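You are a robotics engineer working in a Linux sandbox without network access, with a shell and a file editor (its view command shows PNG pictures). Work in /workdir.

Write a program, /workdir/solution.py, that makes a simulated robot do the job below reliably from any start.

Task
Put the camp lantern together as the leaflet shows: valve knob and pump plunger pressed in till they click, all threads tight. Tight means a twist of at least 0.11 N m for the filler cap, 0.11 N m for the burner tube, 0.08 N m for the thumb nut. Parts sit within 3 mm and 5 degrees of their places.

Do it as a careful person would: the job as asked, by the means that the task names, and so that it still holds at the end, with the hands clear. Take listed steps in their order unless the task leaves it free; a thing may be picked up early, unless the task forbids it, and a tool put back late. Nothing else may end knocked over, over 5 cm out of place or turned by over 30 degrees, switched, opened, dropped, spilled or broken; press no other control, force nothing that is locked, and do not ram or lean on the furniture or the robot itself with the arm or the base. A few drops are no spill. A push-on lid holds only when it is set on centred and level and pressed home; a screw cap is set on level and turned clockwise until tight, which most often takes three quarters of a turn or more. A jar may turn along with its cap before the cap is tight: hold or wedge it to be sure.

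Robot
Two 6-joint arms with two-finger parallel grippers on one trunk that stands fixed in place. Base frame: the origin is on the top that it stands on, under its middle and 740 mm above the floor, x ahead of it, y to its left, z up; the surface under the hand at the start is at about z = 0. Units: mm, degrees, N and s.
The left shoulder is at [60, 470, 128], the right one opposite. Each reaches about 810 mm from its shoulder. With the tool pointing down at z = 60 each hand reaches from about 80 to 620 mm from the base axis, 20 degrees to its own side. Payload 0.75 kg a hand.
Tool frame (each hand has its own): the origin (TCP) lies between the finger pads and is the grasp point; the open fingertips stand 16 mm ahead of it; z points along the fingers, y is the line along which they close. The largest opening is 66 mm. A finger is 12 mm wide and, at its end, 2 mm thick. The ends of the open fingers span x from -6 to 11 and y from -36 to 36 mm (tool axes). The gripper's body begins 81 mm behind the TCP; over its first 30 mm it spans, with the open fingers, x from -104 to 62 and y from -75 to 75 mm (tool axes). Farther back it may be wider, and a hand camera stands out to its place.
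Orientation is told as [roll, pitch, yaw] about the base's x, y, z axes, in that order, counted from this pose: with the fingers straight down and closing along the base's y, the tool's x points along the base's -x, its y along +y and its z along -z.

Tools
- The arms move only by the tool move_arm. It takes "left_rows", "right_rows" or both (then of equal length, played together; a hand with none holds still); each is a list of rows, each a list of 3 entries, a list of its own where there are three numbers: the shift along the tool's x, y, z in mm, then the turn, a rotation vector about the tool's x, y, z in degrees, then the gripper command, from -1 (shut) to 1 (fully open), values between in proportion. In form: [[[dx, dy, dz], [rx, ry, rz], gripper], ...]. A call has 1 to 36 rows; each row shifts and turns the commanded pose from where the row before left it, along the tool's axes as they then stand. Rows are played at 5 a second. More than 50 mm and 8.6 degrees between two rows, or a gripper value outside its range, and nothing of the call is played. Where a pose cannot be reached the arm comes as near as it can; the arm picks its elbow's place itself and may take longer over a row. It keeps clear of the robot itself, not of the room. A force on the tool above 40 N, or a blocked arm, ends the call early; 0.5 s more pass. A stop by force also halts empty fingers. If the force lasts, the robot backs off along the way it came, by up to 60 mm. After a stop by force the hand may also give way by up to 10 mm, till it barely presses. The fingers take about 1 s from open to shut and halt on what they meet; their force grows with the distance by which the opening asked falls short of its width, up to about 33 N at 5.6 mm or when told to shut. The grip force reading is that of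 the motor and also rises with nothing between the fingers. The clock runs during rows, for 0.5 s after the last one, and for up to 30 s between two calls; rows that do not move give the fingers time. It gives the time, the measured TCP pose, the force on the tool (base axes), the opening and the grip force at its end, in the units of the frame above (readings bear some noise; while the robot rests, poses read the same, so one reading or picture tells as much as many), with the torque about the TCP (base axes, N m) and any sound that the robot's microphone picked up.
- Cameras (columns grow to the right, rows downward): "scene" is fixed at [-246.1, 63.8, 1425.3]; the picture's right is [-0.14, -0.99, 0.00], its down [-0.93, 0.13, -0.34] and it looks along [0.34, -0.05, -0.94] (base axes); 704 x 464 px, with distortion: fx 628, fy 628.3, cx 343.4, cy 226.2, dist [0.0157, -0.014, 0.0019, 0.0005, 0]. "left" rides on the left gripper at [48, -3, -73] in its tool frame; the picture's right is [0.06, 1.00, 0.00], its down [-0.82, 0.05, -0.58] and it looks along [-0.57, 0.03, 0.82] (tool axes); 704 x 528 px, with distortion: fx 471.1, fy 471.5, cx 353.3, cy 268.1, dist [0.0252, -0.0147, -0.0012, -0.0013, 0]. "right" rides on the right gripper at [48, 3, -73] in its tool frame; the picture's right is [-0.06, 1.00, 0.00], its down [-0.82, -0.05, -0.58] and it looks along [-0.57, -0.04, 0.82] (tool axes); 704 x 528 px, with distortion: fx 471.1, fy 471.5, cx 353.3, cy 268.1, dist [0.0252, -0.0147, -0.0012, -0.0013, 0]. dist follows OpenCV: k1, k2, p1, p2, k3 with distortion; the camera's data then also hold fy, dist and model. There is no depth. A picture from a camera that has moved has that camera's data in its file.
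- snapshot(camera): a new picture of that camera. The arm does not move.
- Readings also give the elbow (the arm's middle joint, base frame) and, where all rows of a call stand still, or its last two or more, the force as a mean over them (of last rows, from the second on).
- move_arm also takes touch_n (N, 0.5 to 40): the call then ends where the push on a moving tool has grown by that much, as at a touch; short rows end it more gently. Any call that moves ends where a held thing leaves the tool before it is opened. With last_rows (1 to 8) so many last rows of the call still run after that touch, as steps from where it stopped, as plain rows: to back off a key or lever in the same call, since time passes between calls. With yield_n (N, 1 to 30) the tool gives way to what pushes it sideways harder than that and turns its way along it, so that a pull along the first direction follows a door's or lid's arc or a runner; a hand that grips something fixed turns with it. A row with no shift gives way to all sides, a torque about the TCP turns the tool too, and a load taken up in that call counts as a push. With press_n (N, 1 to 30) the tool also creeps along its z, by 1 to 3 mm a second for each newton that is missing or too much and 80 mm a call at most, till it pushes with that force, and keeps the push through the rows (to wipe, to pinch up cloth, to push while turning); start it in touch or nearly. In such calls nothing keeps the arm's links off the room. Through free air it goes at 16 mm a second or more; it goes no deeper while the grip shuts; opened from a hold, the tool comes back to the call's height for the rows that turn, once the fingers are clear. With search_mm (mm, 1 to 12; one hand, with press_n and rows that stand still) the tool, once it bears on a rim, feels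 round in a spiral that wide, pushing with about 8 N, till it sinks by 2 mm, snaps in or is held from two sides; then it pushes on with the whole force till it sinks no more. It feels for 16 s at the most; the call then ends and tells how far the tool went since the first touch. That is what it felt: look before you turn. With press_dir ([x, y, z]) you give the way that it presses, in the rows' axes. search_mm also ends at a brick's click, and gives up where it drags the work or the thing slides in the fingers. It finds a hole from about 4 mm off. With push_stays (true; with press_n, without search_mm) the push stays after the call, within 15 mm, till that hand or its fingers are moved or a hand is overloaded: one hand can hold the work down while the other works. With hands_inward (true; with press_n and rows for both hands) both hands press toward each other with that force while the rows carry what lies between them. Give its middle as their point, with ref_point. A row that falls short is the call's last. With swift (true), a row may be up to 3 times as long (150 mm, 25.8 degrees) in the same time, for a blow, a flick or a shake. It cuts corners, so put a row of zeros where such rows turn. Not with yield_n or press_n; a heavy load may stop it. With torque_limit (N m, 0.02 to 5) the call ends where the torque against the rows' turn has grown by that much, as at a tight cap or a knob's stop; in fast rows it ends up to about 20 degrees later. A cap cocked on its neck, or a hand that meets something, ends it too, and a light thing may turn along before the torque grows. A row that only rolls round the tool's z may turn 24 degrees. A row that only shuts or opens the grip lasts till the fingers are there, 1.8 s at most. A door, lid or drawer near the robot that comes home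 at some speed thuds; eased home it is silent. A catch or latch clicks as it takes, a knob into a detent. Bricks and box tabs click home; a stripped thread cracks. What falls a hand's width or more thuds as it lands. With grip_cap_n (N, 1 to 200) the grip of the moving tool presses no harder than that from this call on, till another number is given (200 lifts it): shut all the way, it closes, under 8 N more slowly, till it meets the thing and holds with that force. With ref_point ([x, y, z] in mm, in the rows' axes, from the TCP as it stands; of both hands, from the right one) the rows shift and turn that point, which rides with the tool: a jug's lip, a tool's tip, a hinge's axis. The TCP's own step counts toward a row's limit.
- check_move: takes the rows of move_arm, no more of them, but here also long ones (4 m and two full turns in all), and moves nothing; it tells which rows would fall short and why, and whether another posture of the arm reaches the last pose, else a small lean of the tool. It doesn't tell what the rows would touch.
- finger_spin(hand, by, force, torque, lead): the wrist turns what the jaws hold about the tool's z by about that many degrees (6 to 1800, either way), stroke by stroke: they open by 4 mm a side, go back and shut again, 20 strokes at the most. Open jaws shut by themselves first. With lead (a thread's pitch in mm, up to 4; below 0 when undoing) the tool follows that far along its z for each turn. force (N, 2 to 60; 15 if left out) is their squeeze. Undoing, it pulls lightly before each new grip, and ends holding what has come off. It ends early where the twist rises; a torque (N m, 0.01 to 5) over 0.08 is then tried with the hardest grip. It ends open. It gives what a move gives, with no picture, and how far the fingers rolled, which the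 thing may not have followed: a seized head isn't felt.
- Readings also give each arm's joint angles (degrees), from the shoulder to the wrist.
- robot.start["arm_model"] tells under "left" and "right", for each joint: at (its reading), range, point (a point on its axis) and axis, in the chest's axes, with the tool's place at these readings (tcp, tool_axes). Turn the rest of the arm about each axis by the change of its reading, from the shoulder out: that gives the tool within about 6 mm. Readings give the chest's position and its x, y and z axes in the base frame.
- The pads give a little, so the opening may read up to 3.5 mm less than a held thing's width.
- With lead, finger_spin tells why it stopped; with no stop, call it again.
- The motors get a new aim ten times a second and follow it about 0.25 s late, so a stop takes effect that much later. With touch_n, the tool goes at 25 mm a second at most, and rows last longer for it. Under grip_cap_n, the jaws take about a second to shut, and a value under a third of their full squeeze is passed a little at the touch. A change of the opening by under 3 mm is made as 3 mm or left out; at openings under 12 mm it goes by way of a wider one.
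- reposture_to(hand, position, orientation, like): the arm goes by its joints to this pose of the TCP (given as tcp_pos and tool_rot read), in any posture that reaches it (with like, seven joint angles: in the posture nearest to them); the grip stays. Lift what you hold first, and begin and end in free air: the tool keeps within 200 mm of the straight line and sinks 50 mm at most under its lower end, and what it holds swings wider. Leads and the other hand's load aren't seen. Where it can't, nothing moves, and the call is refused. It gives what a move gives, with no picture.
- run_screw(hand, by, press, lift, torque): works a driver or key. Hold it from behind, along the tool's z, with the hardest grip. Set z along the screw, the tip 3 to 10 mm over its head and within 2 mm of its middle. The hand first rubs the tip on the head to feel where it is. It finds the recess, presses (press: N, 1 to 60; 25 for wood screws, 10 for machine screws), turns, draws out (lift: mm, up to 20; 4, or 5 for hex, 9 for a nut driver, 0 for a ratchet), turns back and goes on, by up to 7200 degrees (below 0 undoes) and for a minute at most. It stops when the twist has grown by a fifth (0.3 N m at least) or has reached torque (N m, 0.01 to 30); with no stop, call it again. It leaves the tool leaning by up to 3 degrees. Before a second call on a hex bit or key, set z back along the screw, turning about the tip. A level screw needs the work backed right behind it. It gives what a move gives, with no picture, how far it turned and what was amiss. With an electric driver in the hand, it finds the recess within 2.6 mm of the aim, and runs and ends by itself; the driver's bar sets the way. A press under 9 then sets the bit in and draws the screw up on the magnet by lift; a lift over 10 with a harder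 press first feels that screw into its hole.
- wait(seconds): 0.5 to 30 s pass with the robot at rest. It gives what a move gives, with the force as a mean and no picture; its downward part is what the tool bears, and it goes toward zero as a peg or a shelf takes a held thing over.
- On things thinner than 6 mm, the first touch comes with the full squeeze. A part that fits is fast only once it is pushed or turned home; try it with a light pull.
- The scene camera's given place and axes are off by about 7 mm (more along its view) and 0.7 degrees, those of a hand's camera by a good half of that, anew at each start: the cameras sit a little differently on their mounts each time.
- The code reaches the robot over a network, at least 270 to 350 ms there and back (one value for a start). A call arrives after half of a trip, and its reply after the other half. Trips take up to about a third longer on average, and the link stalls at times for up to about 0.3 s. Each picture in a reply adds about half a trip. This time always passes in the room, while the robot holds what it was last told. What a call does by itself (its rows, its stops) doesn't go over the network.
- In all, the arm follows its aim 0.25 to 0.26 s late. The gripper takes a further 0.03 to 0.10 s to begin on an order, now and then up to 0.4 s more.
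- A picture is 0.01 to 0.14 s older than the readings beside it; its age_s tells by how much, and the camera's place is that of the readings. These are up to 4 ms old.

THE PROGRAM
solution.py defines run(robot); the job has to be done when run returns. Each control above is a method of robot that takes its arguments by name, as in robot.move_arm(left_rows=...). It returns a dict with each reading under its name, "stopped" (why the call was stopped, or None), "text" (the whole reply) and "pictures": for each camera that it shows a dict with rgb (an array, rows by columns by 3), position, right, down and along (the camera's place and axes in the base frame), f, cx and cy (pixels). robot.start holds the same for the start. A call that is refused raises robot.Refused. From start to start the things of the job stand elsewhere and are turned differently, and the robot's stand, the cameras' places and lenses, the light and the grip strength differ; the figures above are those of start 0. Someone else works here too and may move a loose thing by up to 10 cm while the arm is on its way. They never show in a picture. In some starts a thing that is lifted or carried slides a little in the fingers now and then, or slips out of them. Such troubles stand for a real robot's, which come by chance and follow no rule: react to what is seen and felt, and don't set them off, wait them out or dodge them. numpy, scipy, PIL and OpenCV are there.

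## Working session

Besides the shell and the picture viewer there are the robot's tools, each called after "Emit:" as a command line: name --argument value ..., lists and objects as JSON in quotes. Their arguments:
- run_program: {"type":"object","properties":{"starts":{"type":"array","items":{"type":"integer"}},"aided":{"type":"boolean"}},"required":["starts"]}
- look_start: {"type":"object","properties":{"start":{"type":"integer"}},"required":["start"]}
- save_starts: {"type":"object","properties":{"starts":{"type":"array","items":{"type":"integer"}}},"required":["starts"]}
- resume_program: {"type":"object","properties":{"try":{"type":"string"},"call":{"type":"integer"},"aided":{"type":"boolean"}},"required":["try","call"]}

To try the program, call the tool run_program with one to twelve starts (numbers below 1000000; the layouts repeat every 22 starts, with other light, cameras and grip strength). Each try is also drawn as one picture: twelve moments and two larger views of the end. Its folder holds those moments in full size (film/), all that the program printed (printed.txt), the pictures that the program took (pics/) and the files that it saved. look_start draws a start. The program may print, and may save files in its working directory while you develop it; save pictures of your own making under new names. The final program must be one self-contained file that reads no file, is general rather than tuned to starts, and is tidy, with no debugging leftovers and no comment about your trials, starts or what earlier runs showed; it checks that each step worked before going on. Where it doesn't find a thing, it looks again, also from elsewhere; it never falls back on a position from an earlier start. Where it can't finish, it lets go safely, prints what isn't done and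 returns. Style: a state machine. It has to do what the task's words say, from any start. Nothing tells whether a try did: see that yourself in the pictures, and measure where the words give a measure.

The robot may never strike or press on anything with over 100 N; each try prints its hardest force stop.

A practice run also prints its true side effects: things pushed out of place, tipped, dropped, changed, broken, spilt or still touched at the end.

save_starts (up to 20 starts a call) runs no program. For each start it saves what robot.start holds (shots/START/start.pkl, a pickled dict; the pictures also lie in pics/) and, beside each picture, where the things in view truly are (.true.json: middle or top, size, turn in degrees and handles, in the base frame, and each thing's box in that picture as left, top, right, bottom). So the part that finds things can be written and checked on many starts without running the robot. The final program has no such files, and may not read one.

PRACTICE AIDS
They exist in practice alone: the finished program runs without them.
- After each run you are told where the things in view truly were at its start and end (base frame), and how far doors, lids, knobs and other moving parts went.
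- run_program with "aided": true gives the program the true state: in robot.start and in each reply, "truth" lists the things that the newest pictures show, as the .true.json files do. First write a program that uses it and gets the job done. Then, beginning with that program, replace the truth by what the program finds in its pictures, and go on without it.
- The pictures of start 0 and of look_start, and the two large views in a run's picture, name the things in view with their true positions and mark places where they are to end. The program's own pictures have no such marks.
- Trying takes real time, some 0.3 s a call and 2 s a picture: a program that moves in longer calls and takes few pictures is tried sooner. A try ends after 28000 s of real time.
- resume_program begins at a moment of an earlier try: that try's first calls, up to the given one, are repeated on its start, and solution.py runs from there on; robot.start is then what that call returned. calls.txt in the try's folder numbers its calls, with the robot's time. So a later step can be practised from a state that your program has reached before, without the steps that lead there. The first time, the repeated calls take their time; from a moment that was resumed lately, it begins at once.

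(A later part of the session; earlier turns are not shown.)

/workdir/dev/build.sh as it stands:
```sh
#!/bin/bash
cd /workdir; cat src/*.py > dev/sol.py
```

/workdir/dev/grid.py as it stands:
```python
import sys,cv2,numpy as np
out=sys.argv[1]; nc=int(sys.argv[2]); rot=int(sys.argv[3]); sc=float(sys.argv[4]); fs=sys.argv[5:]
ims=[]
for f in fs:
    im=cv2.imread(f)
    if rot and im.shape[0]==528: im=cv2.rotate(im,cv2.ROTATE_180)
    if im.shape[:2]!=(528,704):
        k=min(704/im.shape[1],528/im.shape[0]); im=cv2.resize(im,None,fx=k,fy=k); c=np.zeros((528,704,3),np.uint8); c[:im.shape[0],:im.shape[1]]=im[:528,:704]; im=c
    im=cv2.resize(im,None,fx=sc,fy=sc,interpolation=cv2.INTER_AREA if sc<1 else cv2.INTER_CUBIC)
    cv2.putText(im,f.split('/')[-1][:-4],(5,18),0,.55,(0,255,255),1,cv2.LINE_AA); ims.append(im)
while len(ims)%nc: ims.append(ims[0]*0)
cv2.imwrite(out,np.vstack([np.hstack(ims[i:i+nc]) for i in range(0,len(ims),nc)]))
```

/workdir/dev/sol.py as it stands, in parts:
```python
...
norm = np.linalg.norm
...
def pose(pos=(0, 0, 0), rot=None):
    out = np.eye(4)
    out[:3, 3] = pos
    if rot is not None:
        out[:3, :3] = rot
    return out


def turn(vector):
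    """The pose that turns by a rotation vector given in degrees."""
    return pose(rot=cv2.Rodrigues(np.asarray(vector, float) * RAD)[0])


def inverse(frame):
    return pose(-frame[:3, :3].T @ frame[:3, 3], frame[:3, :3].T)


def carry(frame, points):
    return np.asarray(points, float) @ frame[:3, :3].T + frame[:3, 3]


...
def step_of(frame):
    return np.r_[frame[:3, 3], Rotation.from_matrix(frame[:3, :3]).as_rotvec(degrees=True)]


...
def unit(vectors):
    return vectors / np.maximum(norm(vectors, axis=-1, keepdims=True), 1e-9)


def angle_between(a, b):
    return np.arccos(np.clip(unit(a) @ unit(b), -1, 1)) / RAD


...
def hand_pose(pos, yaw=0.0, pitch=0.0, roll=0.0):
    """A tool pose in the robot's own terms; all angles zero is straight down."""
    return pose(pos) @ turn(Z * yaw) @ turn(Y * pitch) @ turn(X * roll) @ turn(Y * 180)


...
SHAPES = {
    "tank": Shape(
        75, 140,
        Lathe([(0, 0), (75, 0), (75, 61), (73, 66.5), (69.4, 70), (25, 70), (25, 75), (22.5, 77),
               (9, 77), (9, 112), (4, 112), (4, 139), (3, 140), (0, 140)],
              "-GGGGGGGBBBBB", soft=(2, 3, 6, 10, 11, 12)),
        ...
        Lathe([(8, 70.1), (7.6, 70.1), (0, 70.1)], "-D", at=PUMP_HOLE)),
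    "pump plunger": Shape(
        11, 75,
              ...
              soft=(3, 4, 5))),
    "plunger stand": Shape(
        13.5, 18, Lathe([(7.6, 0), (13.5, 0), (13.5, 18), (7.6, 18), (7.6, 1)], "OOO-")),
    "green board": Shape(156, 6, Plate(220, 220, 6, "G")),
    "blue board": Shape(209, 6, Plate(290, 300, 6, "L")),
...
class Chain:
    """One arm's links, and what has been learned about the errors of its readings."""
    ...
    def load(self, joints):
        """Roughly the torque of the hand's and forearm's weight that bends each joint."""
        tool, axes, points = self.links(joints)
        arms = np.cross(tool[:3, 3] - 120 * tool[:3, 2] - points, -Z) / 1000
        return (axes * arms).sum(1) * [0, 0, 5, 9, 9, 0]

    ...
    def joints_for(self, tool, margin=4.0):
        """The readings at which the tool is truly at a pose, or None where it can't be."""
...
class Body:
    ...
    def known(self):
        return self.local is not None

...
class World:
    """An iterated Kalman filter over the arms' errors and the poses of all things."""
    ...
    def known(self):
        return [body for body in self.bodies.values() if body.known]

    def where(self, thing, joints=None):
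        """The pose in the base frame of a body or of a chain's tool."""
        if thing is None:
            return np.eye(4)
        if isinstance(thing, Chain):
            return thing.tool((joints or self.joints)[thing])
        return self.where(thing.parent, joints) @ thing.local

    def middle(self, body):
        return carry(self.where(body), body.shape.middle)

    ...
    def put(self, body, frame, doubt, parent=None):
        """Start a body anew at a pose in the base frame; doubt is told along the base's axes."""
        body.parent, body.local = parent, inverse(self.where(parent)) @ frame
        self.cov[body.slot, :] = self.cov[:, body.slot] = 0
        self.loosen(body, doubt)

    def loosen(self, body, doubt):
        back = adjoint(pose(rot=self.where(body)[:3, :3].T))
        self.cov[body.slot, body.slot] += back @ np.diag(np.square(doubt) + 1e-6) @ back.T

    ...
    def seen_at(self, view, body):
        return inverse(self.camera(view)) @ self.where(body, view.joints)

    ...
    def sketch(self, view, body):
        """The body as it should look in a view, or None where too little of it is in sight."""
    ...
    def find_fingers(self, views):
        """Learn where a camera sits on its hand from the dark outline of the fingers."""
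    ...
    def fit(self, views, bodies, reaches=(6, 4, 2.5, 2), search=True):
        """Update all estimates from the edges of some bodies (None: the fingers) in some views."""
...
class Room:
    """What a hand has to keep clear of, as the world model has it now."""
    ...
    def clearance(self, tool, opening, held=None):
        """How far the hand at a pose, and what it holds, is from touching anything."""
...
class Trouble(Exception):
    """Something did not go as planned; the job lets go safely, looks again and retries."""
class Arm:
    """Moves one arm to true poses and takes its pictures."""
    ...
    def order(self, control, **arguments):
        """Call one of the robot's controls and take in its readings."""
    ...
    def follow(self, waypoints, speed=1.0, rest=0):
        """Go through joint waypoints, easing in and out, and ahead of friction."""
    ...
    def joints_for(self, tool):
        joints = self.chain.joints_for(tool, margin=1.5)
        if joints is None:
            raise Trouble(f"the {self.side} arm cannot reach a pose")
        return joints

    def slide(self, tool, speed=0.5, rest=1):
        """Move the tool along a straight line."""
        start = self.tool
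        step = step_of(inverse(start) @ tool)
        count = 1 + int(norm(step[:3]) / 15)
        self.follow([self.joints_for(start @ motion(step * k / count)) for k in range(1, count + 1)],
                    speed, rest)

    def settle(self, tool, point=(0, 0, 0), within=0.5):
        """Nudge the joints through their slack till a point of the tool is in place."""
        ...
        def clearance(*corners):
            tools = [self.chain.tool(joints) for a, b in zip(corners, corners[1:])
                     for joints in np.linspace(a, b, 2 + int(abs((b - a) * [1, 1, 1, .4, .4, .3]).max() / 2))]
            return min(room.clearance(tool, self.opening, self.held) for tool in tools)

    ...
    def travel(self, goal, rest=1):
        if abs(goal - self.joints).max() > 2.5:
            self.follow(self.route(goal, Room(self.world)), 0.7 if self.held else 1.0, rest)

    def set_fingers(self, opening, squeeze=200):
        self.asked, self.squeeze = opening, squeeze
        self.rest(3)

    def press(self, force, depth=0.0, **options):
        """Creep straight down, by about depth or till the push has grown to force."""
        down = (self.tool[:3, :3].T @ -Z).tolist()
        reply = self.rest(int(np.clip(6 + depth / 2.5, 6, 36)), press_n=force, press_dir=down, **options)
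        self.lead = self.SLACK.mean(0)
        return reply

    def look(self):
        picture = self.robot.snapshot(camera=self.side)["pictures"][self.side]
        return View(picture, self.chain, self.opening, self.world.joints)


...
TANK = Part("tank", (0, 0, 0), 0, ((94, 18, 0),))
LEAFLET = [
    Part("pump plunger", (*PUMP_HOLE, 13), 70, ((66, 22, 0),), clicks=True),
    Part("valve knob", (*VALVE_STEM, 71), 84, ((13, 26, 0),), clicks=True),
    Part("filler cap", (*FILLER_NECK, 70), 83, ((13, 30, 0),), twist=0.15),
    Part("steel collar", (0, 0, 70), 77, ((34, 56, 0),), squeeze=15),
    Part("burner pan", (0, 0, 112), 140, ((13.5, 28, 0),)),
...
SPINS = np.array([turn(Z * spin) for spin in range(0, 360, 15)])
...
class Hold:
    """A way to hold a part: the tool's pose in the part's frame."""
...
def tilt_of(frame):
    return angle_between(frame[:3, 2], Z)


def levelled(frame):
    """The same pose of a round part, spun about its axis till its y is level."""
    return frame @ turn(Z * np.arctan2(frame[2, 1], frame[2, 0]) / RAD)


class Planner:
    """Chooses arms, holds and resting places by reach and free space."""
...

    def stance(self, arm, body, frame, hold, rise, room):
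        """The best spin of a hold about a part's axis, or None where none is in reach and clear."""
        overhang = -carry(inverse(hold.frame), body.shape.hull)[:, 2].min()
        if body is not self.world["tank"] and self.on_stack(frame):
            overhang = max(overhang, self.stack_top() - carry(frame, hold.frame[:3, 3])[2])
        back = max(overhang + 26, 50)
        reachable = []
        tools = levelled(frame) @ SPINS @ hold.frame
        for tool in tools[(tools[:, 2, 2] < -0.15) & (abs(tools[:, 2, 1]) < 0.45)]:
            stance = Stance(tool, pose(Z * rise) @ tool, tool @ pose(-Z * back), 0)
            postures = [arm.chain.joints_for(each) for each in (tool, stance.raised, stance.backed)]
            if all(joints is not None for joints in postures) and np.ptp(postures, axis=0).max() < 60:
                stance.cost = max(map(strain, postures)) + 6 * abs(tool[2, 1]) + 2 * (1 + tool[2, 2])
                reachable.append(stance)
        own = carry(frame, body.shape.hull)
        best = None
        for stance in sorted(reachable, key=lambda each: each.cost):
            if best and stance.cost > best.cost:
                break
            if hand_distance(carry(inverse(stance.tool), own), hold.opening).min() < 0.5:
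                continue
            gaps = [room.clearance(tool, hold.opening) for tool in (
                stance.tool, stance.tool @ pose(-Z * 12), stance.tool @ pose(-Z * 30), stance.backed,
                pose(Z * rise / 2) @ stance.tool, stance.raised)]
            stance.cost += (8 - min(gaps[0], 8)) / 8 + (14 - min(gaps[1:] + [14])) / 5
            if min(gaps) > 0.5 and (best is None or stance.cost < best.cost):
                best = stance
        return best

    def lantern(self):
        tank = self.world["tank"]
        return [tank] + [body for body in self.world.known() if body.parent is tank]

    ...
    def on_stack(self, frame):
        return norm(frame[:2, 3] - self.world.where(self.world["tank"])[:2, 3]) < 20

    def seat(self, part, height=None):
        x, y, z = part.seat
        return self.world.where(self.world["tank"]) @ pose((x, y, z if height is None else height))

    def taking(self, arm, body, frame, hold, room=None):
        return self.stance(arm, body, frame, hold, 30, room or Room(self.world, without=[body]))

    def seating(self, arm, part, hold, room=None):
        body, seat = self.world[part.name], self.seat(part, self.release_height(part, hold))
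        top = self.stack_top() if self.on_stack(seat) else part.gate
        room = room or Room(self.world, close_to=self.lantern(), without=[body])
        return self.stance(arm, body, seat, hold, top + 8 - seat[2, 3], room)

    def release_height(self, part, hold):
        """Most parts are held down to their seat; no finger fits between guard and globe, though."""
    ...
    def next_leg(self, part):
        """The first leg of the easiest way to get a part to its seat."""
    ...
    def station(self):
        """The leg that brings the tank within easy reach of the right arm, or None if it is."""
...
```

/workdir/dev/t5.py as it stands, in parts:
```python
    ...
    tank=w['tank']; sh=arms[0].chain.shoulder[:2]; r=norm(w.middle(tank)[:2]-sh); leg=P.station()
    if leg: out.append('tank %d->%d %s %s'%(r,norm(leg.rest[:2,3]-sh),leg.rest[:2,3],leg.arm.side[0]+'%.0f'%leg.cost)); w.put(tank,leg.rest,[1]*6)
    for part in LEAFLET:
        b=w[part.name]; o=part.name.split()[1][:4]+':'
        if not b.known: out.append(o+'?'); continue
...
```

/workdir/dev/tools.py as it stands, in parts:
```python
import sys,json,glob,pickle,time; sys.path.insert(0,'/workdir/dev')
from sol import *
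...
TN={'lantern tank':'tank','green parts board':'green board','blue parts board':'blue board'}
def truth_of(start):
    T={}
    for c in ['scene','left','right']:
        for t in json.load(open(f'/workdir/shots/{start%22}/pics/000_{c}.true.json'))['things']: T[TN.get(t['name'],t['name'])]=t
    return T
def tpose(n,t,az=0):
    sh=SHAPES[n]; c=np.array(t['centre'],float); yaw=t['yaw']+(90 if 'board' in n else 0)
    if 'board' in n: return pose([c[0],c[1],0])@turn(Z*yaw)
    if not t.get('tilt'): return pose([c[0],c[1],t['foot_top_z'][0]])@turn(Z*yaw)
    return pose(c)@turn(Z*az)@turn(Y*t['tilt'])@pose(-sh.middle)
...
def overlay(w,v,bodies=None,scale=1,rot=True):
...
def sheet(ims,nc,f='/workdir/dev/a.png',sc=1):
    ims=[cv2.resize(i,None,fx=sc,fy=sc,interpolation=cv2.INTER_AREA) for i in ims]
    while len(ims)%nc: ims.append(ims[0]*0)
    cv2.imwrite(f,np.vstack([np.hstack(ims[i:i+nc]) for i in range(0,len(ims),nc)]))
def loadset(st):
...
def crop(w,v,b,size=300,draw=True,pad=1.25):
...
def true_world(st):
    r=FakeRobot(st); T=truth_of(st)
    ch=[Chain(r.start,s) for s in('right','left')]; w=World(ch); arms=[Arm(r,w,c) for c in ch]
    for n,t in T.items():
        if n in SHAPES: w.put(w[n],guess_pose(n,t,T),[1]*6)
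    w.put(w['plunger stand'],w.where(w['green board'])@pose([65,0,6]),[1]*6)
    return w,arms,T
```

```bash
cd /workdir; cat > src/90_job.py <<'E'
# ----------------------------------------------------------------------- the job

class Job:
    """The state machine. Each state is a method that returns the next state."""

    def __init__(self, robot):
        chains = [Chain(robot.start, side) for side in ("right", "left")]
        self.world = World(chains)
        self.arms = self.right, self.left = [Arm(robot, self.world, chain) for chain in chains]
        self.planner = Planner(self.world, self.arms)
        self.eyes = Eyes(self.world, self.arms)
        self.tank = self.world["tank"]
        self.todo = [TANK] + LEAFLET
        self.leg = self.arm = None
        self.troubles = 0

    @property
    def part(self):
        return self.todo[0]

    @property
    def body(self):
        return self.world[self.part.name]

    def run(self, state):
        while state:
            try:
                state = state()
            except Trouble as trouble:
                print(f"{self.part.name}: {trouble}")
                self.troubles += 1
                state = self.recover if self.troubles < 8 else self.give_up

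    # States.

    def survey(self):
        self.eyes.survey()
        return self.plan

    def plan(self):
        if not self.todo:
            return self.finish
        if not self.body.known:
            self.eyes.find(self.body)
        self.leg = self.planner.station() if self.part is TANK else self.planner.next_leg(self.part)
        if self.leg is None:
            return self.advance
        self.use(self.leg.arm)
        return self.approach

    def approach(self):
        """Hover over the part and make sure of where it is."""
        arm, body = self.arm, self.body
        before = self.world.where(body)
        arm.asked = arm.OPEN
        arm.travel(arm.joints_for(self.taking().backed))
        self.eyes.confirm(arm, body)
        return self.pick if norm(self.world.where(body)[:3, 3] - before[:3, 3]) < 12 else self.plan

    def pick(self):
        arm, body, hold = self.arm, self.body, self.leg.hold
        stance = self.taking(near=arm.tool)
        arm.asked = hold.opening
        arm.slide(stance.tool @ pose(-Z * 24), 0.8)
        arm.settle(stance.tool @ pose(-Z * 22), within=1.2)
        arm.slide(stance.tool @ pose(-Z * 2), 0.3)
        arm.settle(stance.tool, within=0.8)
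        arm.set_fingers(0, self.part.squeeze)
        log("gripped", arm.opening, step_of(inverse(stance.tool) @ arm.tool))
        if not hold.width - 4.5 < arm.opening < hold.width + 3:
            raise Trouble("the fingers did not close on it")
        self.world.put(body, self.world.where(body), (1, 1, 1, 2, 2, 2), arm.chain)
        arm.slide(pose(Z * (14 if body is self.tank else 30)) @ arm.tool, 0.4)
        self.eyes.check_held(arm)
        return self.set_down if self.leg.rest is not None else self.insert

    def set_down(self):
        arm, body, rest = self.arm, self.body, self.leg.rest
        stance = self.planner.taking(arm, body, rest, self.present_hold())
        if stance is None:
            raise Trouble("it cannot be set down as it is held")
        arm.travel(arm.joints_for(stance.raised))
        frame = stance.tool @ body.local
        self.eyes.check_held(arm)
        tool = frame @ inverse(body.local)
        arm.slide(pose(Z * 7) @ tool)
        arm.settle(pose(Z * 5) @ tool, within=1.0)
        arm.press(2, 5)
        log("set down", step_of(inverse(frame) @ self.world.where(body)))
        self.release(None, stance)
        return self.advance if body is self.tank else self.plan

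    def insert(self):
        arm, body, part = self.arm, self.body, self.part
        hold = self.present_hold()
        self.stance = self.planner.seating(arm, part, hold)
        if self.stance is None:
            raise Trouble("it cannot be brought to its place as it is held")
        arm.travel(arm.joints_for(self.stance.raised))
        spin = (self.stance.tool @ body.local)[:3, :3]

        def aim(height):
            return pose(self.planner.seat(part, height)[:3, 3], spin) @ inverse(body.local)

        self.eyes.check_held(arm, self.planner.lantern())
        height = self.height()
        if height > part.gate + 14:
            arm.settle(aim(height), -body.local[:3, 3], 1.2)
            arm.slide(aim(part.gate + 8))
        for _ in range(3):
            arm.settle(aim(part.gate + 4), body.local[:3, 3])
            self.eyes.check_held(arm, self.planner.lantern(), slid=0.2)
            log("aligned", self.offset())
            if norm(self.offset()[:2]) < 0.7:
                break
        end = self.planner.release_height(part, hold)
        arm.slide(aim(max(part.gate - 4, end)), 0.1)
        log("entered", self.offset())
        if self.height() > part.gate - 1.5 and end < part.gate:
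            log(arm.press(8, 5, search_mm=4)["text"][:300])
            log("searched", self.offset())
        if end > part.seat[2]:
            arm.slide(aim(end), 0.15)
        else:
            if self.height() > end + 16:
                arm.slide(aim(end + 10), 0.2)
            arm.press(4, self.height() - end)
        log("inserted", self.offset())
        return self.push_home if part.clicks else self.tighten if part.twist else self.leave

    def push_home(self):
        arm, body, part = self.arm, self.body, self.part
        if part.name == "pump plunger":
            self.release(self.tank, self.stance)
            self.eyes.refit(arm, body, (1, 1, 8, 3, 3, 0))
            log("left", self.offset())
            self.use(self.right)
            arm = self.arm
            hold = Hold(pose(Z * (body.shape.height + 16)) @ turn(Y * 180), -2, 0)
            self.stance = self.planner.taking(arm, body, self.world.where(body), hold)
            arm.asked = 0
            arm.travel(arm.joints_for(self.stance.raised))
            arm.slide(pose(Z * 5) @ self.stance.tool)
            arm.settle(pose(Z * 3) @ self.stance.tool, within=1.0)
        for force in (10, 20, 30):
            reply = arm.press(force, 10)
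            log(force, arm.tool[:3, 3], self.offset(), reply["text"][:200])
            if "click" in reply["text"]:
                break
        return self.leave

    def tighten(self):
        arm = self.arm
        reply = arm.order("finger_spin", hand=arm.side, by=1080, force=15, torque=self.part.twist, lead=2)
        log(reply["text"][:700], self.offset(), arm.opening)
        arm.asked = arm.opening
        return self.leave

    def leave(self):
        arm = self.arm
        if arm.held:
            self.release(self.tank, self.stance)
        else:
            arm.slide(self.stance.backed)
        return self.check

    def check(self):
        arm, body = self.arm, self.body
        self.world.put(body, self.planner.seat(self.part), (1, 1, 3, 2, 2, 0), self.tank)
        self.eyes.refit(arm, body, (0, 0, 0, 0, 0, 0))
        log("checked", self.offset())
        return self.advance

    def advance(self):
        self.todo.pop(0)
        self.troubles = 0
        return self.plan

    def recover(self):
        return None

    def give_up(self):
        return None

    def finish(self):
        for arm in self.arms:
            arm.travel(arm.park)

    # Helpers.

    def use(self, arm):
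        """Make way for an arm by parking the other one."""
        for other in self.arms:
            if other is not arm:
                other.travel(other.park, rest=0)
        self.arm = arm

    def taking(self, near=None):
        stance = self.planner.taking(self.arm, self.body, self.world.where(self.body), self.leg.hold, near=near)
        if stance is None:
            raise Trouble("it cannot be taken as planned")
        return stance

    def present_hold(self):
        return Hold(inverse(self.body.local), self.leg.hold.width, 0)

    def offset(self):
        """The part's shift from its seat, and its tilt."""
        frame = self.world.where(self.body)
        return np.r_[frame[:3, 3] - self.planner.seat(self.part)[:3, 3], tilt_of(frame)]

    def height(self):
        return self.part.seat[2] + self.offset()[2]

    def release(self, parent, stance):
        arm, body = self.arm, self.body
        self.world.put(body, self.world.where(body), (1.5, 1.5, 1.5, 2, 2, 2), parent)
        arm.set_fingers(self.leg.hold.opening)
        back = norm(stance.backed[:3, 3] - stance.tool[:3, 3])
        arm.slide(arm.tool @ pose(-Z * back), 0.6)
        arm.set_fingers(arm.OPEN)


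def run(robot):
    job = Job(robot)
    job.run(job.survey)
E
cat > src/85_eyes.py <<'E'
# ----------------------------------------------------------------------- looking

class Eyes:
    """Keeps the world model true to the pictures."""

    def __init__(self, world, arms):
        self.world, self.arms = world, arms

    def viewpoint(self, arm, target, distance, heading, slant):
        """Joint angles at which the camera looks at a target, slanting toward a heading."""
        camera = arm.chain.given_mount
        tool = hand_pose((0, 0, 0), heading, 35 - slant)
        eye = carry(tool, camera[:3, 3])
        sight = tool[:3, :3] @ camera[:3, :3] @ unit(np.array([0, -0.15, 1]))
        return arm.chain.joints_for(pose(target - distance * sight - eye) @ tool)

    def refit(self, arm, body, doubt):
        view = arm.look()
        self.world.loosen(body, doubt)
        self.world.fit([view], [body] + self.landmarks(view, body))
        score = self.world.score([view], body)
        log("refit", body.name, score)
        keep(self.world, view)
        return score

    def landmarks(self, view, but):
        return [body for body in self.world.known() if body is not but and not body.held
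                and self.world.score([view], body)[0] > 0.3]

    def confirm(self, arm, body):
        self.refit(arm, body, (1.5, 1.5, 0.3, 1, 1, 1))

    def check_held(self, arm, others=(), slid=1.0):
        view, body = arm.look(), arm.held
        self.world.loosen(body, slid * np.array((1.5, 1.5, 1.5, 3, 3, 3)))
        for other in others[:1]:
            self.world.loosen(other, (0.5, 0.5, 0, 0, 0, 0.5))
        self.world.fit([view], [body] + list(others))
        log("held", step_of(inverse(body.local)), [self.world.score([view], each) for each in [body, *others[:1]]])
        keep(self.world, view)


E
python3 - <<'E'
s=open('src/80_plan.py').read()
s=s.replace("def stance(self, arm, body, frame, hold, rise, room):","def stance(self, arm, body, frame, hold, rise, room, near=None):")
s=s.replace('''                reachable.append(stance)''','''                stance.cost += 0 if near is None else angle_between(tool[:3, 1], near[:3, 1]) / 10
                reachable.append(stance)''')
s=s.replace('''    def taking(self, arm, body, frame, hold, room=None):
        return self.stance(arm, body, frame, hold, 30, room or Room(self.world, without=[body]))''','''    def taking(self, arm, body, frame, hold, room=None, near=None):
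        return self.stance(arm, body, frame, hold, 30, room or Room(self.world, without=[body]), near)''')
s=s.replace("back = max(overhang + 26, 50)","back = max(overhang + 26, 30 if self.on_stack(frame) else 50)")
open('src/80_plan.py','w').write(s)
E
cat > dev/harness.py <<'E'
"""Development wrapper: logging, checkpoints, truth in place of the search."""
import sys,os,pickle,time,traceback,json; sys.path.insert(0,'/workdir/dev')
import numpy as np, cv2, sol, tools
from sol import *
CFG={}; exec(open('/workdir/dev/cfg.py').read(),CFG)
class Spy:
    def __init__(s,r): s.r=r; s.start=r.start; s.Refused=r.Refused; s.n=0; s.truth={}; s.clock=0; s.logf=open('calls.log','w'); s.take(r.start)
    def take(s,rep):
        for t in rep.get('truth') or []: s.truth[tools.TN.get(t['name'],t['name'])]=t
        s.clock=rep.get('clock',s.clock)
    def __getattr__(s,k):
        def f(**a):
            s.n+=1; rep=getattr(s.r,k)(**a); s.take(rep)
            s.logf.write('%d %s %s\n   %s\n'%(s.n,k,{x:(len(y) if 'rows' in x else y) for x,y in a.items()},rep.get('text','').replace('\n',' | ') if k!='snapshot' else '')); s.logf.flush()
            return rep
        return f
SPY=None; LOGF=None
def fmt(x):
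    if isinstance(x,(float,np.floating)): return '%.2f'%x
    if isinstance(x,np.ndarray): return '['+' '.join('%.1f'%v for v in x.ravel())+']'
    if isinstance(x,(list,tuple)): return '('+' '.join(map(fmt,x))+')'
    return str(x).replace('\n',' | ')
def log(*a):
    LOGF.write('%4d %5.0fs '%(SPY.n,SPY.clock)+' '.join(map(fmt,a))+'\n'); LOGF.flush()
def keep(w,v):
    if CFG.get('overlay',1): cv2.imwrite('o%04d.jpg'%SPY.n,tools.overlay(w,v),[1,85])
sol.log=log; sol.keep=keep
def survey_truth(self):
    w=self.world; V={a:[a.look()] for a in self.arms}
    for a in self.arms: w.find_fingers(V[a])
    T=tools.truth_of(CFG['layout']) if 'layout' in CFG else None
    for a,pts in ((self.arms[0],[(320,-90,30,20),(340,-330,0,10),(340,-360,60,30),(330,-60,80,40)]),(self.arms[1],[(330,170,0,10),(330,150,-60,30),(330,-20,-70,40),(330,200,-20,35)])):
        for x,y,h,sl in pts:
            q=self.viewpoint(a,np.array([x,y,20.]),340,h,sl); a.follow([q],rest=2); V[a].append(a.look())
        a.follow([a.park])
    T=SPY.truth
    for n,t in T.items():
        if n in SHAPES and not t.get('tilt'): w.put(w[n],tools.tpose(n,t),[.5,.5,.05,.02,.02,.5])
    w.put(w['plunger stand'],w.where(w['green board'])@pose([65,0,6]),[1,1,.05,.02,.02,.5])
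    for a in self.arms:
        for v in V[a]: w.fit([v],w.known()); 
        log(a.side,a.chain.errors)
    VV=sum(V.values(),[])
    for n,t in T.items():
        if n in SHAPES and t.get('tilt'):
            b=w[n]; sc=[]
            for az in range(0,360,10): w.put(b,tools.tpose(n,t,az),[2,2,2,5,5,5]); sc.append(w.score(VV,b)[0])
            w.put(b,tools.tpose(n,t,10*np.argmax(sc)),[1,1,1,5,5,5]); w.fit(VV,[b])
    log({b.name[-6:]:fmt(w.score(VV,b)[0]) for b in w.known()})
def run(robot):
    global SPY,LOGF
    SPY=Spy(robot); LOGF=open('log.txt','w'); t0=time.time()
    if CFG.get('truth'): Eyes.survey=survey_truth
    if CFG.get('resume'):
        job,name,SPY.n=pickle.load(open('/workdir/runs/%s/ck%04d.pkl'%CFG['resume'],'rb'))
        for a in job.arms: a.robot=SPY
        job.todo=[{p.name:p for p in [TANK]+LEAFLET}[p.name] for p in job.todo]
        for b in job.world.bodies.values(): b.shape=SHAPES[b.name]
    else: job,name=Job(SPY),'survey'
    def wrap(n):
        f=getattr(Job,n)
        def g(self):
            for a in self.arms: a.robot=None
            if n in('plan','insert','push_home','tighten','recover','check','pick','set_down'): pickle.dump((self,n,SPY.n),open('ck%04d.pkl'%SPY.n,'wb'))
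            for a in self.arms: a.robot=SPY
            if n in('plan',) and self.todo and self.part.name==CFG.get('stop'): return None
            if n in CFG.get('hook',{}): CFG['hook'][n](self,sol)
            log('==',n,self.todo[0].name if self.todo else '','%.0fs'%(time.time()-t0))
            try: return f(self)
            except Trouble as e: log('!! TROUBLE',e); raise
        setattr(Job,n,g)
    for n in 'survey plan approach pick set_down insert push_home tighten leave check recover give_up finish'.split():
        if hasattr(Job,n): wrap(n)
    try: job.run(getattr(job,name))
    except Exception: log(traceback.format_exc()); print(traceback.format_exc()[-600:])
    print('calls',SPY.n,'clock',SPY.clock,'real %.0f'%(time.time()-t0),'left',[p.name for p in job.todo][:1])
E
cat > solution.py <<'E'
import sys; sys.path.insert(0,'/workdir/dev')
from harness import run
E
echo "truth=1" > dev/cfg.py; dev/build.sh; python3 -c "
import sys; sys.path.insert(0,'dev')
from tools import *
w,arms,T=true_world(5); e=Eyes(w,arms)
for a,pts in ((arms[0],[(320,-90,30,20),(340,-330,0,10),(340,-360,60,30),(330,-60,80,40)]),(arms[1],[(330,170,0,10),(330,150,-60,30),(330,-20,-70,40),(330,200,-20,35)])):
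    print(a.park)
    for x,y,h,sl in pts:
        q=e.viewpoint(a,np.array([x,y,20.]),340,h,sl); print(q, q is not None and a.chain.tool(q)[:3,3])
"
```

```text
[ 27.13 -35.73 110.93   0.74  89.81  -2.78]
[ 55.84  27.    44.84   7.61 121.61  29.08] [ 281.34 -103.83  269.55]
[ 21.86   7.62  75.57  10.45 119.91  25.24] [ 343.56 -322.65  272.77]
[ 13.33 -20.86 105.62  -3.67  98.8  -47.12] [ 292.08 -428.3   258.75]
[ 48.87   0.6   87.21   2.58  88.07 -31.12] [ 301.35 -180.16  240.69]
[ 26.94 -35.76 110.96   0.79  89.82  -2.96]
None False
[ 48.92  -0.99  85.59  -0.97 100.45 -11.21] [283.08 218.75 259.1 ]
[ 59.    12.12  72.07   0.95  91.06 -10.94] [281.97  93.69 241.05]
[ 54.6  -12.14  99.07  -0.    93.21  34.6 ] [230.58 229.53 250.95]
```

```bash
cd /workdir; sed -i 's/(330,170,0,10)/(320,170,-20,22)/' dev/harness.py
```

```text
(no output)
```

Emit:
run_program --starts '[5]' --aided true

```text
start 5: the program ran to its end; ended at 66 s after 28 calls; force stops 0; side effects: camp pump is still touched; picture: runs/009_start5/film.png
truly, at the start (base frame, mm): lantern tank middle [305.0, -91.0, 70.0], turned 19.0 degrees; steel collar middle [436.0, 272.0, 25.0], turned -146.0 degrees; burner pan middle [283.0, -428.0, 13.0], turned -90.0 degrees; mesh mantle middle [340.0, 80.0, 29.0], turned -90.0 degrees; lantern globe middle [445.0, -305.0, 56.0], turned -164.0 degrees; globe guard middle [428.0, -428.0, 53.0], turned -90.0 degrees; lantern hood middle [290.0, -280.0, 19.0], turned -90.0 degrees; filler cap middle [281.0, 157.0, 16.0], turned 98.0 degrees; valve knob middle [225.0, 184.0, 13.0], turned -11.0 degrees; pump plunger middle [336.0, 235.0, 16.0], turned -180.0 degrees; burner tube middle [410.0, 80.0, 71.0], turned -90.0 degrees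; thumb nut middle [392.0, 124.0, 19.0], turned 81.0 degrees; green parts board middle [345.0, 150.0, 12.0], turned -90.0 degrees; blue parts board middle [358.0, -353.0, 3.0], turned -90.0 degrees; lantern leaflet middle [629.0, 213.0, 133.0], turned -91.0 degrees; teal t-shirt middle [619.0, -313.0, 30.0], its own corners (two of the hem, then the upper outer ends) [[627.0, -351.0, 4.0], [572.0, -338.0, 1.0], [615.0, -250.0, 1.0], [685.0, -375.0, 1.0]], the middle of its top edge [661.0, -315.0, 3.0], 20% lying open
truly, at the end (base frame, mm): lantern tank middle [305.0, -91.0, 70.0], turned 19.0 degrees; burner pan middle [283.0, -428.0, 13.0], turned -90.0 degrees; mesh mantle middle [340.0, 80.0, 29.0], turned -90.0 degrees; lantern globe middle [445.0, -305.0, 56.0], turned -164.0 degrees; globe guard middle [428.0, -428.0, 53.0], turned -90.0 degrees; lantern hood middle [290.0, -280.0, 19.0], turned -90.0 degrees; filler cap middle [281.0, 157.0, 16.0], turned 98.0 degrees; valve knob middle [225.0, 184.0, 13.0], turned -11.0 degrees; pump plunger middle [337.0, 235.0, 46.0], turned 168.0 degrees; burner tube middle [410.0, 80.0, 71.0], turned -90.0 degrees; thumb nut middle [392.0, 124.0, 19.0], turned 81.0 degrees; green parts board middle [345.0, 150.0, 12.0], turned -90.0 degrees; lantern leaflet middle [629.0, 213.0, 133.0], turned -91.0 degrees; blue parts board middle [358.0, -353.0, 3.0], turned -90.0 degrees; yellow plug middle [222.0, -553.0, 6.0], turned -130.0 degrees; yellow plug middle [222.0, -581.0, 6.0], turned 109.0 degrees
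pump plunger: it cannot be brought to its place as it is held
calls 28 clock 64.9 real 84 left ['pump plunger']
```

```bash
cd /workdir; cat runs/009_start5/log.txt; tail -12 runs/009_start5/calls.log | cut -c1-900; ls runs/009_start5; python3 dev/grid.py dev/a.png 2 0 0.9 runs/009_start5/o*.jpg
```

```text
   0     0s == survey tank 0s
  20    36s right [0.0 -3.2 8.3 0.4 0.3 -0.1 0.1 -0.2 0.3 -0.6 -1.2 0.4 -3.1 0.8 -0.8 -0.1]
  20    36s left [1.3 1.3 -2.4 -0.2 0.3 -0.0 -0.8 0.1 -0.2 2.4 -2.1 -1.9 -8.1 2.1 0.5 -0.1]
  20    36s {'tank': '0.66', 'lunger': '0.50', 'e knob': '0.77', 'er cap': '0.80', 'collar': '0.71', 'er pan': '0.74', 'r tube': '0.76', 'mantle': '0.87', ' globe': '0.54', ' guard': '0.72', 'n hood': '0.73', 'mb nut': '0.70', ' stand': '0.81', ' board': '0.85'}
  20    36s == plan tank 46s
  20    36s == plan pump plunger 46s
  20    36s == approach pump plunger 53s
  22    55s refit pump plunger (0.74 1.00)
  22    55s == pick pump plunger 70s
  26    63s gripped 20.60 [-1.2 0.6 -0.4 -0.1 -0.0 0.1]
  28    65s held [-9.3 0.1 68.3 155.4 0.2 89.4] ((0.82 0.77))
  28    65s == insert pump plunger 84s
  28    65s !! TROUBLE it cannot be brought to its place as it is held
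  28    65s == recover pump plunger 84s
23 move_arm {'left_rows': 4, 'grip_cap_n': 200}
   clock: 57.6 | left_tcp_pos: [380.1, 241.7, 46.9] | left_tool_rot: [-4.1, -27.6, -178.1] | left_contact_force: [13.3, -7.5, -2.7] | left_ft_torque: [0.22, 0.22, -0.06] | left_gripper_width: 36.0 | left_grip_force: 0.1 | left_joint angles: [30.1, 31.3, 0.0, 84.4, 10.6, 90.2, -151.4] | left_elbow: [239.0, 365.9, 353.0] | right_tcp_pos: [248.2, -375.4, 293.1] | right_tool_rot: [-0.4, -15.4, 30.0] | right_contact_force: [2.6, 0.9, -0.3] | right_ft_torque: [0.02, -0.01, 0.0] | right_gripper_width: 66.0 | right_grip_force: 0.1 | right_joint angles: [26.1, -36.6, 0.0, 110.9, 0.6, 90.3, -3.8] | right_elbow: [-57.9, -527.8, 403.9] | left joints allow a turn about the tool's z of: [20.0, -320.0] | chest position: [-0.1, -0.3, 128.1] | chest axes: [[1.0, 0.0, 0.0], [0.0, 1.0, 0.0], [0.0, 0.0, 1.0]]
24 move_arm {'left_rows': 5, 'grip_cap_n': 200}
   clock: 59.5 | left_tcp_pos: [372.3, 241.0, 32.7] | left_tool_rot: [-3.9, -27.0, -178.4] | left_contact_force: [9.3, -5.3, -1.1] | left_ft_torque: [0.17, 0.29, -0.01] | left_gripper_width: 36.0 | left_grip_force: 0.0 | left_joint angles: [30.7, 31.0, 0.0, 87.7, 10.7, 86.5, -151.7] | left_elbow: [236.9, 364.9, 353.9] | right_tcp_pos: [248.2, -375.4, 293.2] | right_tool_rot: [-0.4, -15.4, 30.0] | right_contact_force: [1.8, 1.2, 0.0] | right_ft_torque: [-0.02, -0.04, 0.02] | right_gripper_width: 66.0 | right_grip_force: 0.1 | right_joint angles: [26.1, -36.7, 0.0, 110.9, 0.6, 90.3, -3.8] | right_elbow: [-57.9, -527.8, 403.9] | left joints allow a turn about the tool's z of: [20.0, -320.0] | chest position: [-0.1, -0.3, 128.1] | chest axes: [[1.0, 0.0, 0.0], [0.0, 1.0, 0.0], [0.0, 0.0, 1.0]]
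25 move_arm {'left_rows': 3, 'grip_cap_n': 200}
   clock: 61.1 | left_tcp_pos: [370.1, 241.1, 30.8] | left_tool_rot: [-3.7, -27.3, -178.3] | left_contact_force: [2.3, -1.5, 5.5] | left_ft_torque: [0.2, 0.26, -0.07] | left_gripper_width: 36.0 | left_grip_force: 0.1 | left_joint angles: [30.7, 31.0, 0.0, 88.2, 11.1, 86.2, -151.7] | left_elbow: [236.8, 365.0, 354.9] | right_tcp_pos: [248.1, -375.4, 293.2] | right_tool_rot: [-0.4, -15.5, 30.0] | right_contact_force: [1.7, 0.4, 0.1] | right_ft_torque: [-0.02, -0.02, 0.01] | right_gripper_width: 66.0 | right_grip_force: 0.1 | right_joint angles: [26.1, -36.7, 0.0, 110.9, 0.6, 90.3, -3.8] | right_elbow: [-57.9, -527.8, 403.9] | left joints allow a turn about the tool's z of: [20.0, -320.0] | chest position: [-0.1, -0.3, 128.1] | chest axes: [[1.0, 0.0, 0.0], [0.0, 1.0, 0.0], [0.0, 0.0, 1.0]]
26 move_arm {'left_rows': 3, 'grip_cap_n': 200}
   clock: 62.8 | left_tcp_pos: [369.0, 241.1, 29.8] | left_tool_rot: [-3.9, -27.5, -178.4] | left_contact_force: [-8.0, 4.6, 2.8] | left_mean force: [-5.78, 4.06, 2.37] | left_ft_torque: [-0.19, -0.31, 0.08] | left_gripper_width: 20.6 | left_grip_force: 30.9 | left_joint angles: [30.9, 31.2, 0.0, 88.2, 11.0, 86.3, -151.7] | left_elbow: [237.0, 364.0, 353.9] | right_tcp_pos: [248.1, -375.4, 293.2] | right_tool_rot: [-0.4, -15.5, 30.0] | right_contact_force: [1.0, 1.5, 0.9] | right_mean force: [1.58, 0.7, 0.56] | right_ft_torque: [-0.03, 0.0, 0.02] | right_gripper_width: 66.0 | right_grip_force: 0.0 | right_joint angles: [26.1, -36.7, 0.0, 110.9, 0.7, 90.3, -3.8] | right_elbow: [-57.9, -527.8, 403.9] | left joints allow a turn about the tool's z of: [20.0, -320.0] | chest position: [-0.1, -0.3, 128.1] | chest axes: [[1.0, 0.0, 0.0], [0.0, 1.0, 0.0], [0.0, 0.0, 1.0]]
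27 move_arm {'left_rows': 6, 'grip_cap_n': 200}
   clock: 64.9 | left_tcp_pos: [370.5, 241.3, 58.9] | left_tool_rot: [-4.2, -27.4, -178.2] | left_contact_force: [-0.8, 0.1, -7.7] | left_ft_torque: [-0.25, -0.28, 0.07] | left_gripper_width: 20.6 | left_grip_force: 30.9 | left_joint angles: [30.9, 28.8, 0.0, 86.1, 10.7, 90.8, -150.7] | left_elbow: [228.9, 369.0, 362.2] | right_tcp_pos: [248.0, -375.4, 293.3] | right_tool_rot: [-0.4, -15.5, 30.0] | right_contact_force: [1.7, 1.9, 0.6] | right_ft_torque: [-0.01, -0.02, 0.01] | right_gripper_width: 66.0 | right_grip_force: 0.0 | right_joint angles: [26.1, -36.7, 0.0, 110.9, 0.7, 90.3, -3.8] | right_elbow: [-57.9, -527.8, 403.9] | left joints allow a turn about the tool's z of: [20.0, -320.0] | chest position: [-0.1, -0.3, 128.1] | chest axes: [[1.0, 0.0, 0.0], [0.0, 1.0, 0.0], [0.0, 0.0, 1.0]]
28 snapshot {'camera': 'left'}
   
calls.log
calls.txt
ck0020.pkl
ck0022.pkl
ck0028.pkl
film
film.png
log.txt
o0022.jpg
o0028.jpg
pics
printed.txt
solution.py
```

View /workdir/dev/a.png

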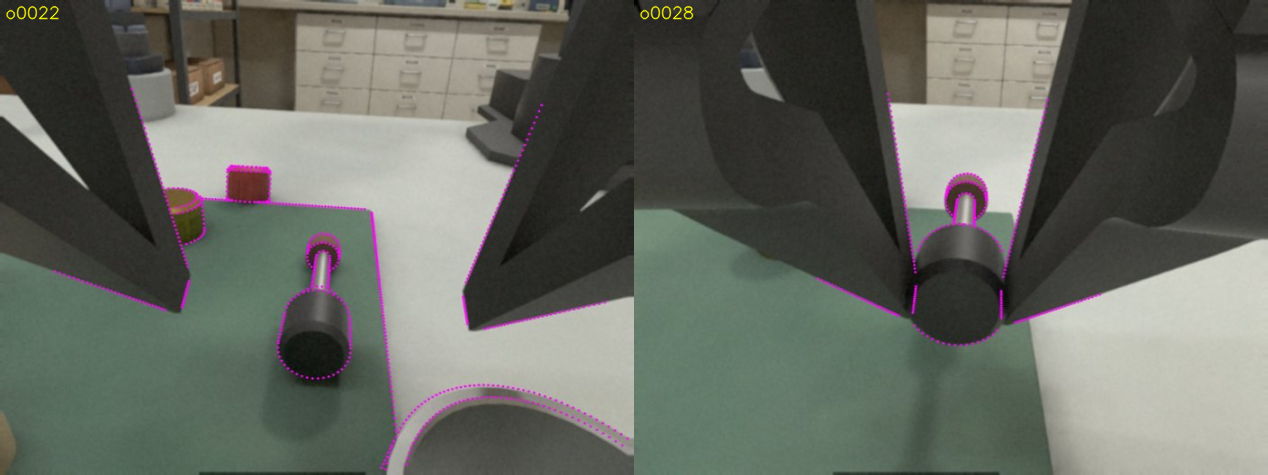

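```bash
cd /workdir; cat >> dev/tools.py <<'E'
def ck(run,n):
    import sol
    sol.log=lambda *a:print(*a); sol.keep=lambda *a:None
    job,name,_=pickle.load(open(glob.glob('/workdir/runs/%s*/ck%04d.pkl'%(run,n))[0],'rb'))
    job.todo=[{p.name:p for p in [TANK]+LEAFLET}[p.name] for p in job.todo]
    for b in job.world.bodies.values(): b.shape=SHAPES[b.name]
    return job
E
cat > dev/t7.py <<'E'
from tools import *
j=ck('009',28); P=j.planner; arm=j.arm; part=j.part; body=j.body
for hold in (j.leg.hold,j.present_hold()):
    print(P.seating(arm,part,hold))
    frame=P.seat(part,27); room=Room(j.world,close_to=P.lantern(),without=[body])
    for tool in levelled(frame)@SPINS@hold.frame:
        q=[arm.chain.joints_for(t) for t in (tool,pose(Z*51)@tool,tool@pose(-Z*50))]
        if any(x is not None for x in q): print(q,room.clearance(tool,36))
E
python3 dev/t7.py
```

```text
None
[array([44.94, 51.49, 52.12, 59.66, 76.24, 85.49]), array([44.94, 48.96, 47.09, 58.02, 79.9 , 92.32]), array([40.56, 48.19, 53.56, 58.83, 80.89, 85.09])] -9.649001366325592
[array([46.58, 41.  , 72.11, 65.7 , 57.89, 83.42]), array([46.58, 37.35, 68.51, 61.46, 60.86, 91.29]), array([42.18, 35.41, 77.25, 64.72, 61.83, 82.1 ])] -32.885440199490944
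[array([49.82, 33.94, 85.2 , 74.34, 40.41, 82.44]), array([49.82, 29.71, 81.97, 65.72, 42.69, 93.62]), array([45.97, 26.58, 92.8 , 73.71, 43.63, 80.84])] -7.930469961715033
[array([54.63, 29.46, 93.3 , 87.14, 23.03, 79.4 ]), array([54.63, 24.85, 90.2 , 68.  , 24.43, 99.99]), array([ 52.14,  20.76, 102.61,  87.32,  25.12,  77.76])] -7.471213409847991
[array([ 71.9 ,  32.08,  88.58, -82.82,  34.32, -78.29]), array([ 71.9 ,  27.69,  85.41, -71.7 ,  36.32, -91.59]), array([ 75.38,  24.2 ,  96.87, -82.41,  37.2 , -76.67])] -1.533002944000991
[array([ 75.72,  38.22,  77.31, -73.09,  51.73, -79.5 ]), array([ 75.72,  34.34,  73.88, -67.63,  54.48, -88.21]), array([ 80.01,  31.97,  83.39, -72.19,  55.45, -78.03])] -10.491674512528842
[array([ 77.9 ,  47.27,  60.24, -66.15,  69.61, -80.86]), array([ 77.9 ,  44.21,  55.98, -63.7 ,  72.99, -87.81]), array([ 82.33,  43.05,  63.23, -65.2 ,  73.96, -80.  ])] -10.096417027909055
None
[array([44.96, 52.23, 51.21, 59.36, 76.81, 86.2 ]), array([44.96, 49.69, 46.21, 57.8 , 80.48, 92.99]), array([40.6 , 49.  , 52.5 , 58.53, 81.47, 85.86])] -9.537154776186526
[array([46.54, 41.61, 71.51, 65.37, 58.41, 84.06]), array([46.54, 37.93, 67.99, 61.25, 61.4 , 91.81]), array([42.14, 36.06, 76.57, 64.38, 62.35, 82.74])] -32.8404076043729
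[array([49.7 , 34.48, 84.77, 74.01, 40.96, 83.05]), array([49.7 , 30.21, 81.63, 65.62, 43.26, 94.01]), array([45.83, 27.17, 92.32, 73.36, 44.2 , 81.44])] -9.43751043846666
[array([54.44, 29.93, 93.05, 86.76, 23.65, 80.06]), array([54.44, 25.28, 90.02, 68.32, 25.05, 99.98]), array([ 51.89,  21.27, 102.33,  86.92,  25.79,  78.39])] -9.777776698540606
[array([ 71.68,  32.22,  88.91, -83.43,  33.5 , -77.16]), array([ 71.68,  27.76,  85.83, -71.96,  35.44, -90.75]), array([ 75.09,  24.26,  97.3 , -83.06,  36.32, -75.52])] -1.6545164737157236
[array([ 75.55,  38.21,  77.87, -73.43,  50.85, -78.49]), array([ 75.55,  34.25,  74.56, -67.8 ,  53.56, -87.29]), array([ 79.8 ,  31.86,  84.09, -72.54,  54.52, -77.  ])] -9.970069502993017
[array([ 77.79,  47.07,  61.14, -66.3 ,  68.66, -79.8 ]), array([ 77.79,  43.9 ,  57.07, -63.74,  71.99, -86.73]), array([ 82.21,  42.71,  64.34, -65.32,  72.96, -78.89])] -9.676694154076323
[array([ 78.55,  62.56,  30.94, -62.13,  89.27, -85.5 ]), None, None] 1.4414288754914537
```

```bash
cd /workdir; cat > dev/t3.py <<'E'
from tools import *
ims=[]
for st in (15,5):
    w,ch,V=loadset(st); T=truth_of(st); b=w['mesh mantle']; VV=V['left']+V['right']
    if st==15:
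        sc=[]
        for az in range(0,360,10):
            w.put(b,tpose(b.name,T[b.name],az),[2,2,2,5,5,5]); sc.append(w.score(V['left'][::3],b)[0])
        w.put(b,tpose(b.name,T[b.name],10*np.argmax(sc)),[2,2,2,5,5,5])
    good=[v for v in VV if w.sketch(v,b) and w.sketch(v,b).share>.9]
    good.sort(key=lambda v:norm(w.seen_at(v,b)[:3,3]))
    w.fit(good[:12],[b]); print(st,T[b.name],w.middle(b),w.where(b)[:3,2],w.score(good,b))
    side=sorted(good[:14],key=lambda v:abs(unit(inverse(w.seen_at(v,b))[:3,3]-b.shape.middle)[2]))
    ims+=[crop(w,v,b,315,pad=1.1,draw=d) for v in side[:(4 if st==15 else 2)] for d in (0,1)]
    del V,VV,good
sheet(ims,4)
for st in (4,15,17,20): print(truth_of(st)['mesh mantle'])
E
python3 dev/t3.py
```

```text
15 {'name': 'mesh mantle', 'centre': [506.0, 53.0, 16.0], 'size': [34.0, 34.0, 45.0], 'yaw': -89.0, 'tilt': 90, 'foot_top_z': [-8.0, 40.0]} [506.14  54.14  17.11] [1.   0.01 0.  ] (np.float64(0.5629807167330755), np.float64(23.933035714285715))
5 {'name': 'mesh mantle', 'centre': [340.0, 80.0, 29.0], 'size': [34.0, 34.0, 45.0], 'yaw': -90.0, 'tilt': 0, 'foot_top_z': [6.0, 51.0]} [339.87  80.51  28.51] [-0. -0.  1.] (np.float64(0.8170606689864053), np.float64(23.951612903225808))
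{'name': 'mesh mantle', 'centre': [441.0, 84.0, 17.0], 'size': [34.0, 34.0, 45.0], 'yaw': 174.0, 'tilt': 90, 'foot_top_z': [-5.0, 39.0], 'box': [637, 161, 701, 204]}
{'name': 'mesh mantle', 'centre': [506.0, 53.0, 16.0], 'size': [34.0, 34.0, 45.0], 'yaw': -89.0, 'tilt': 90, 'foot_top_z': [-8.0, 40.0]}
{'name': 'mesh mantle', 'centre': [509.0, 102.0, 16.0], 'size': [34.0, 34.0, 45.0], 'yaw': 91.0, 'tilt': 90, 'foot_top_z': [-4.0, 37.0]}
{'name': 'mesh mantle', 'centre': [438.0, -16.0, 16.0], 'size': [34.0, 34.0, 45.0], 'yaw': 4.0, 'tilt': 90, 'foot_top_z': [-8.0, 40.0], 'box': [605, 126, 695, 173]}
```

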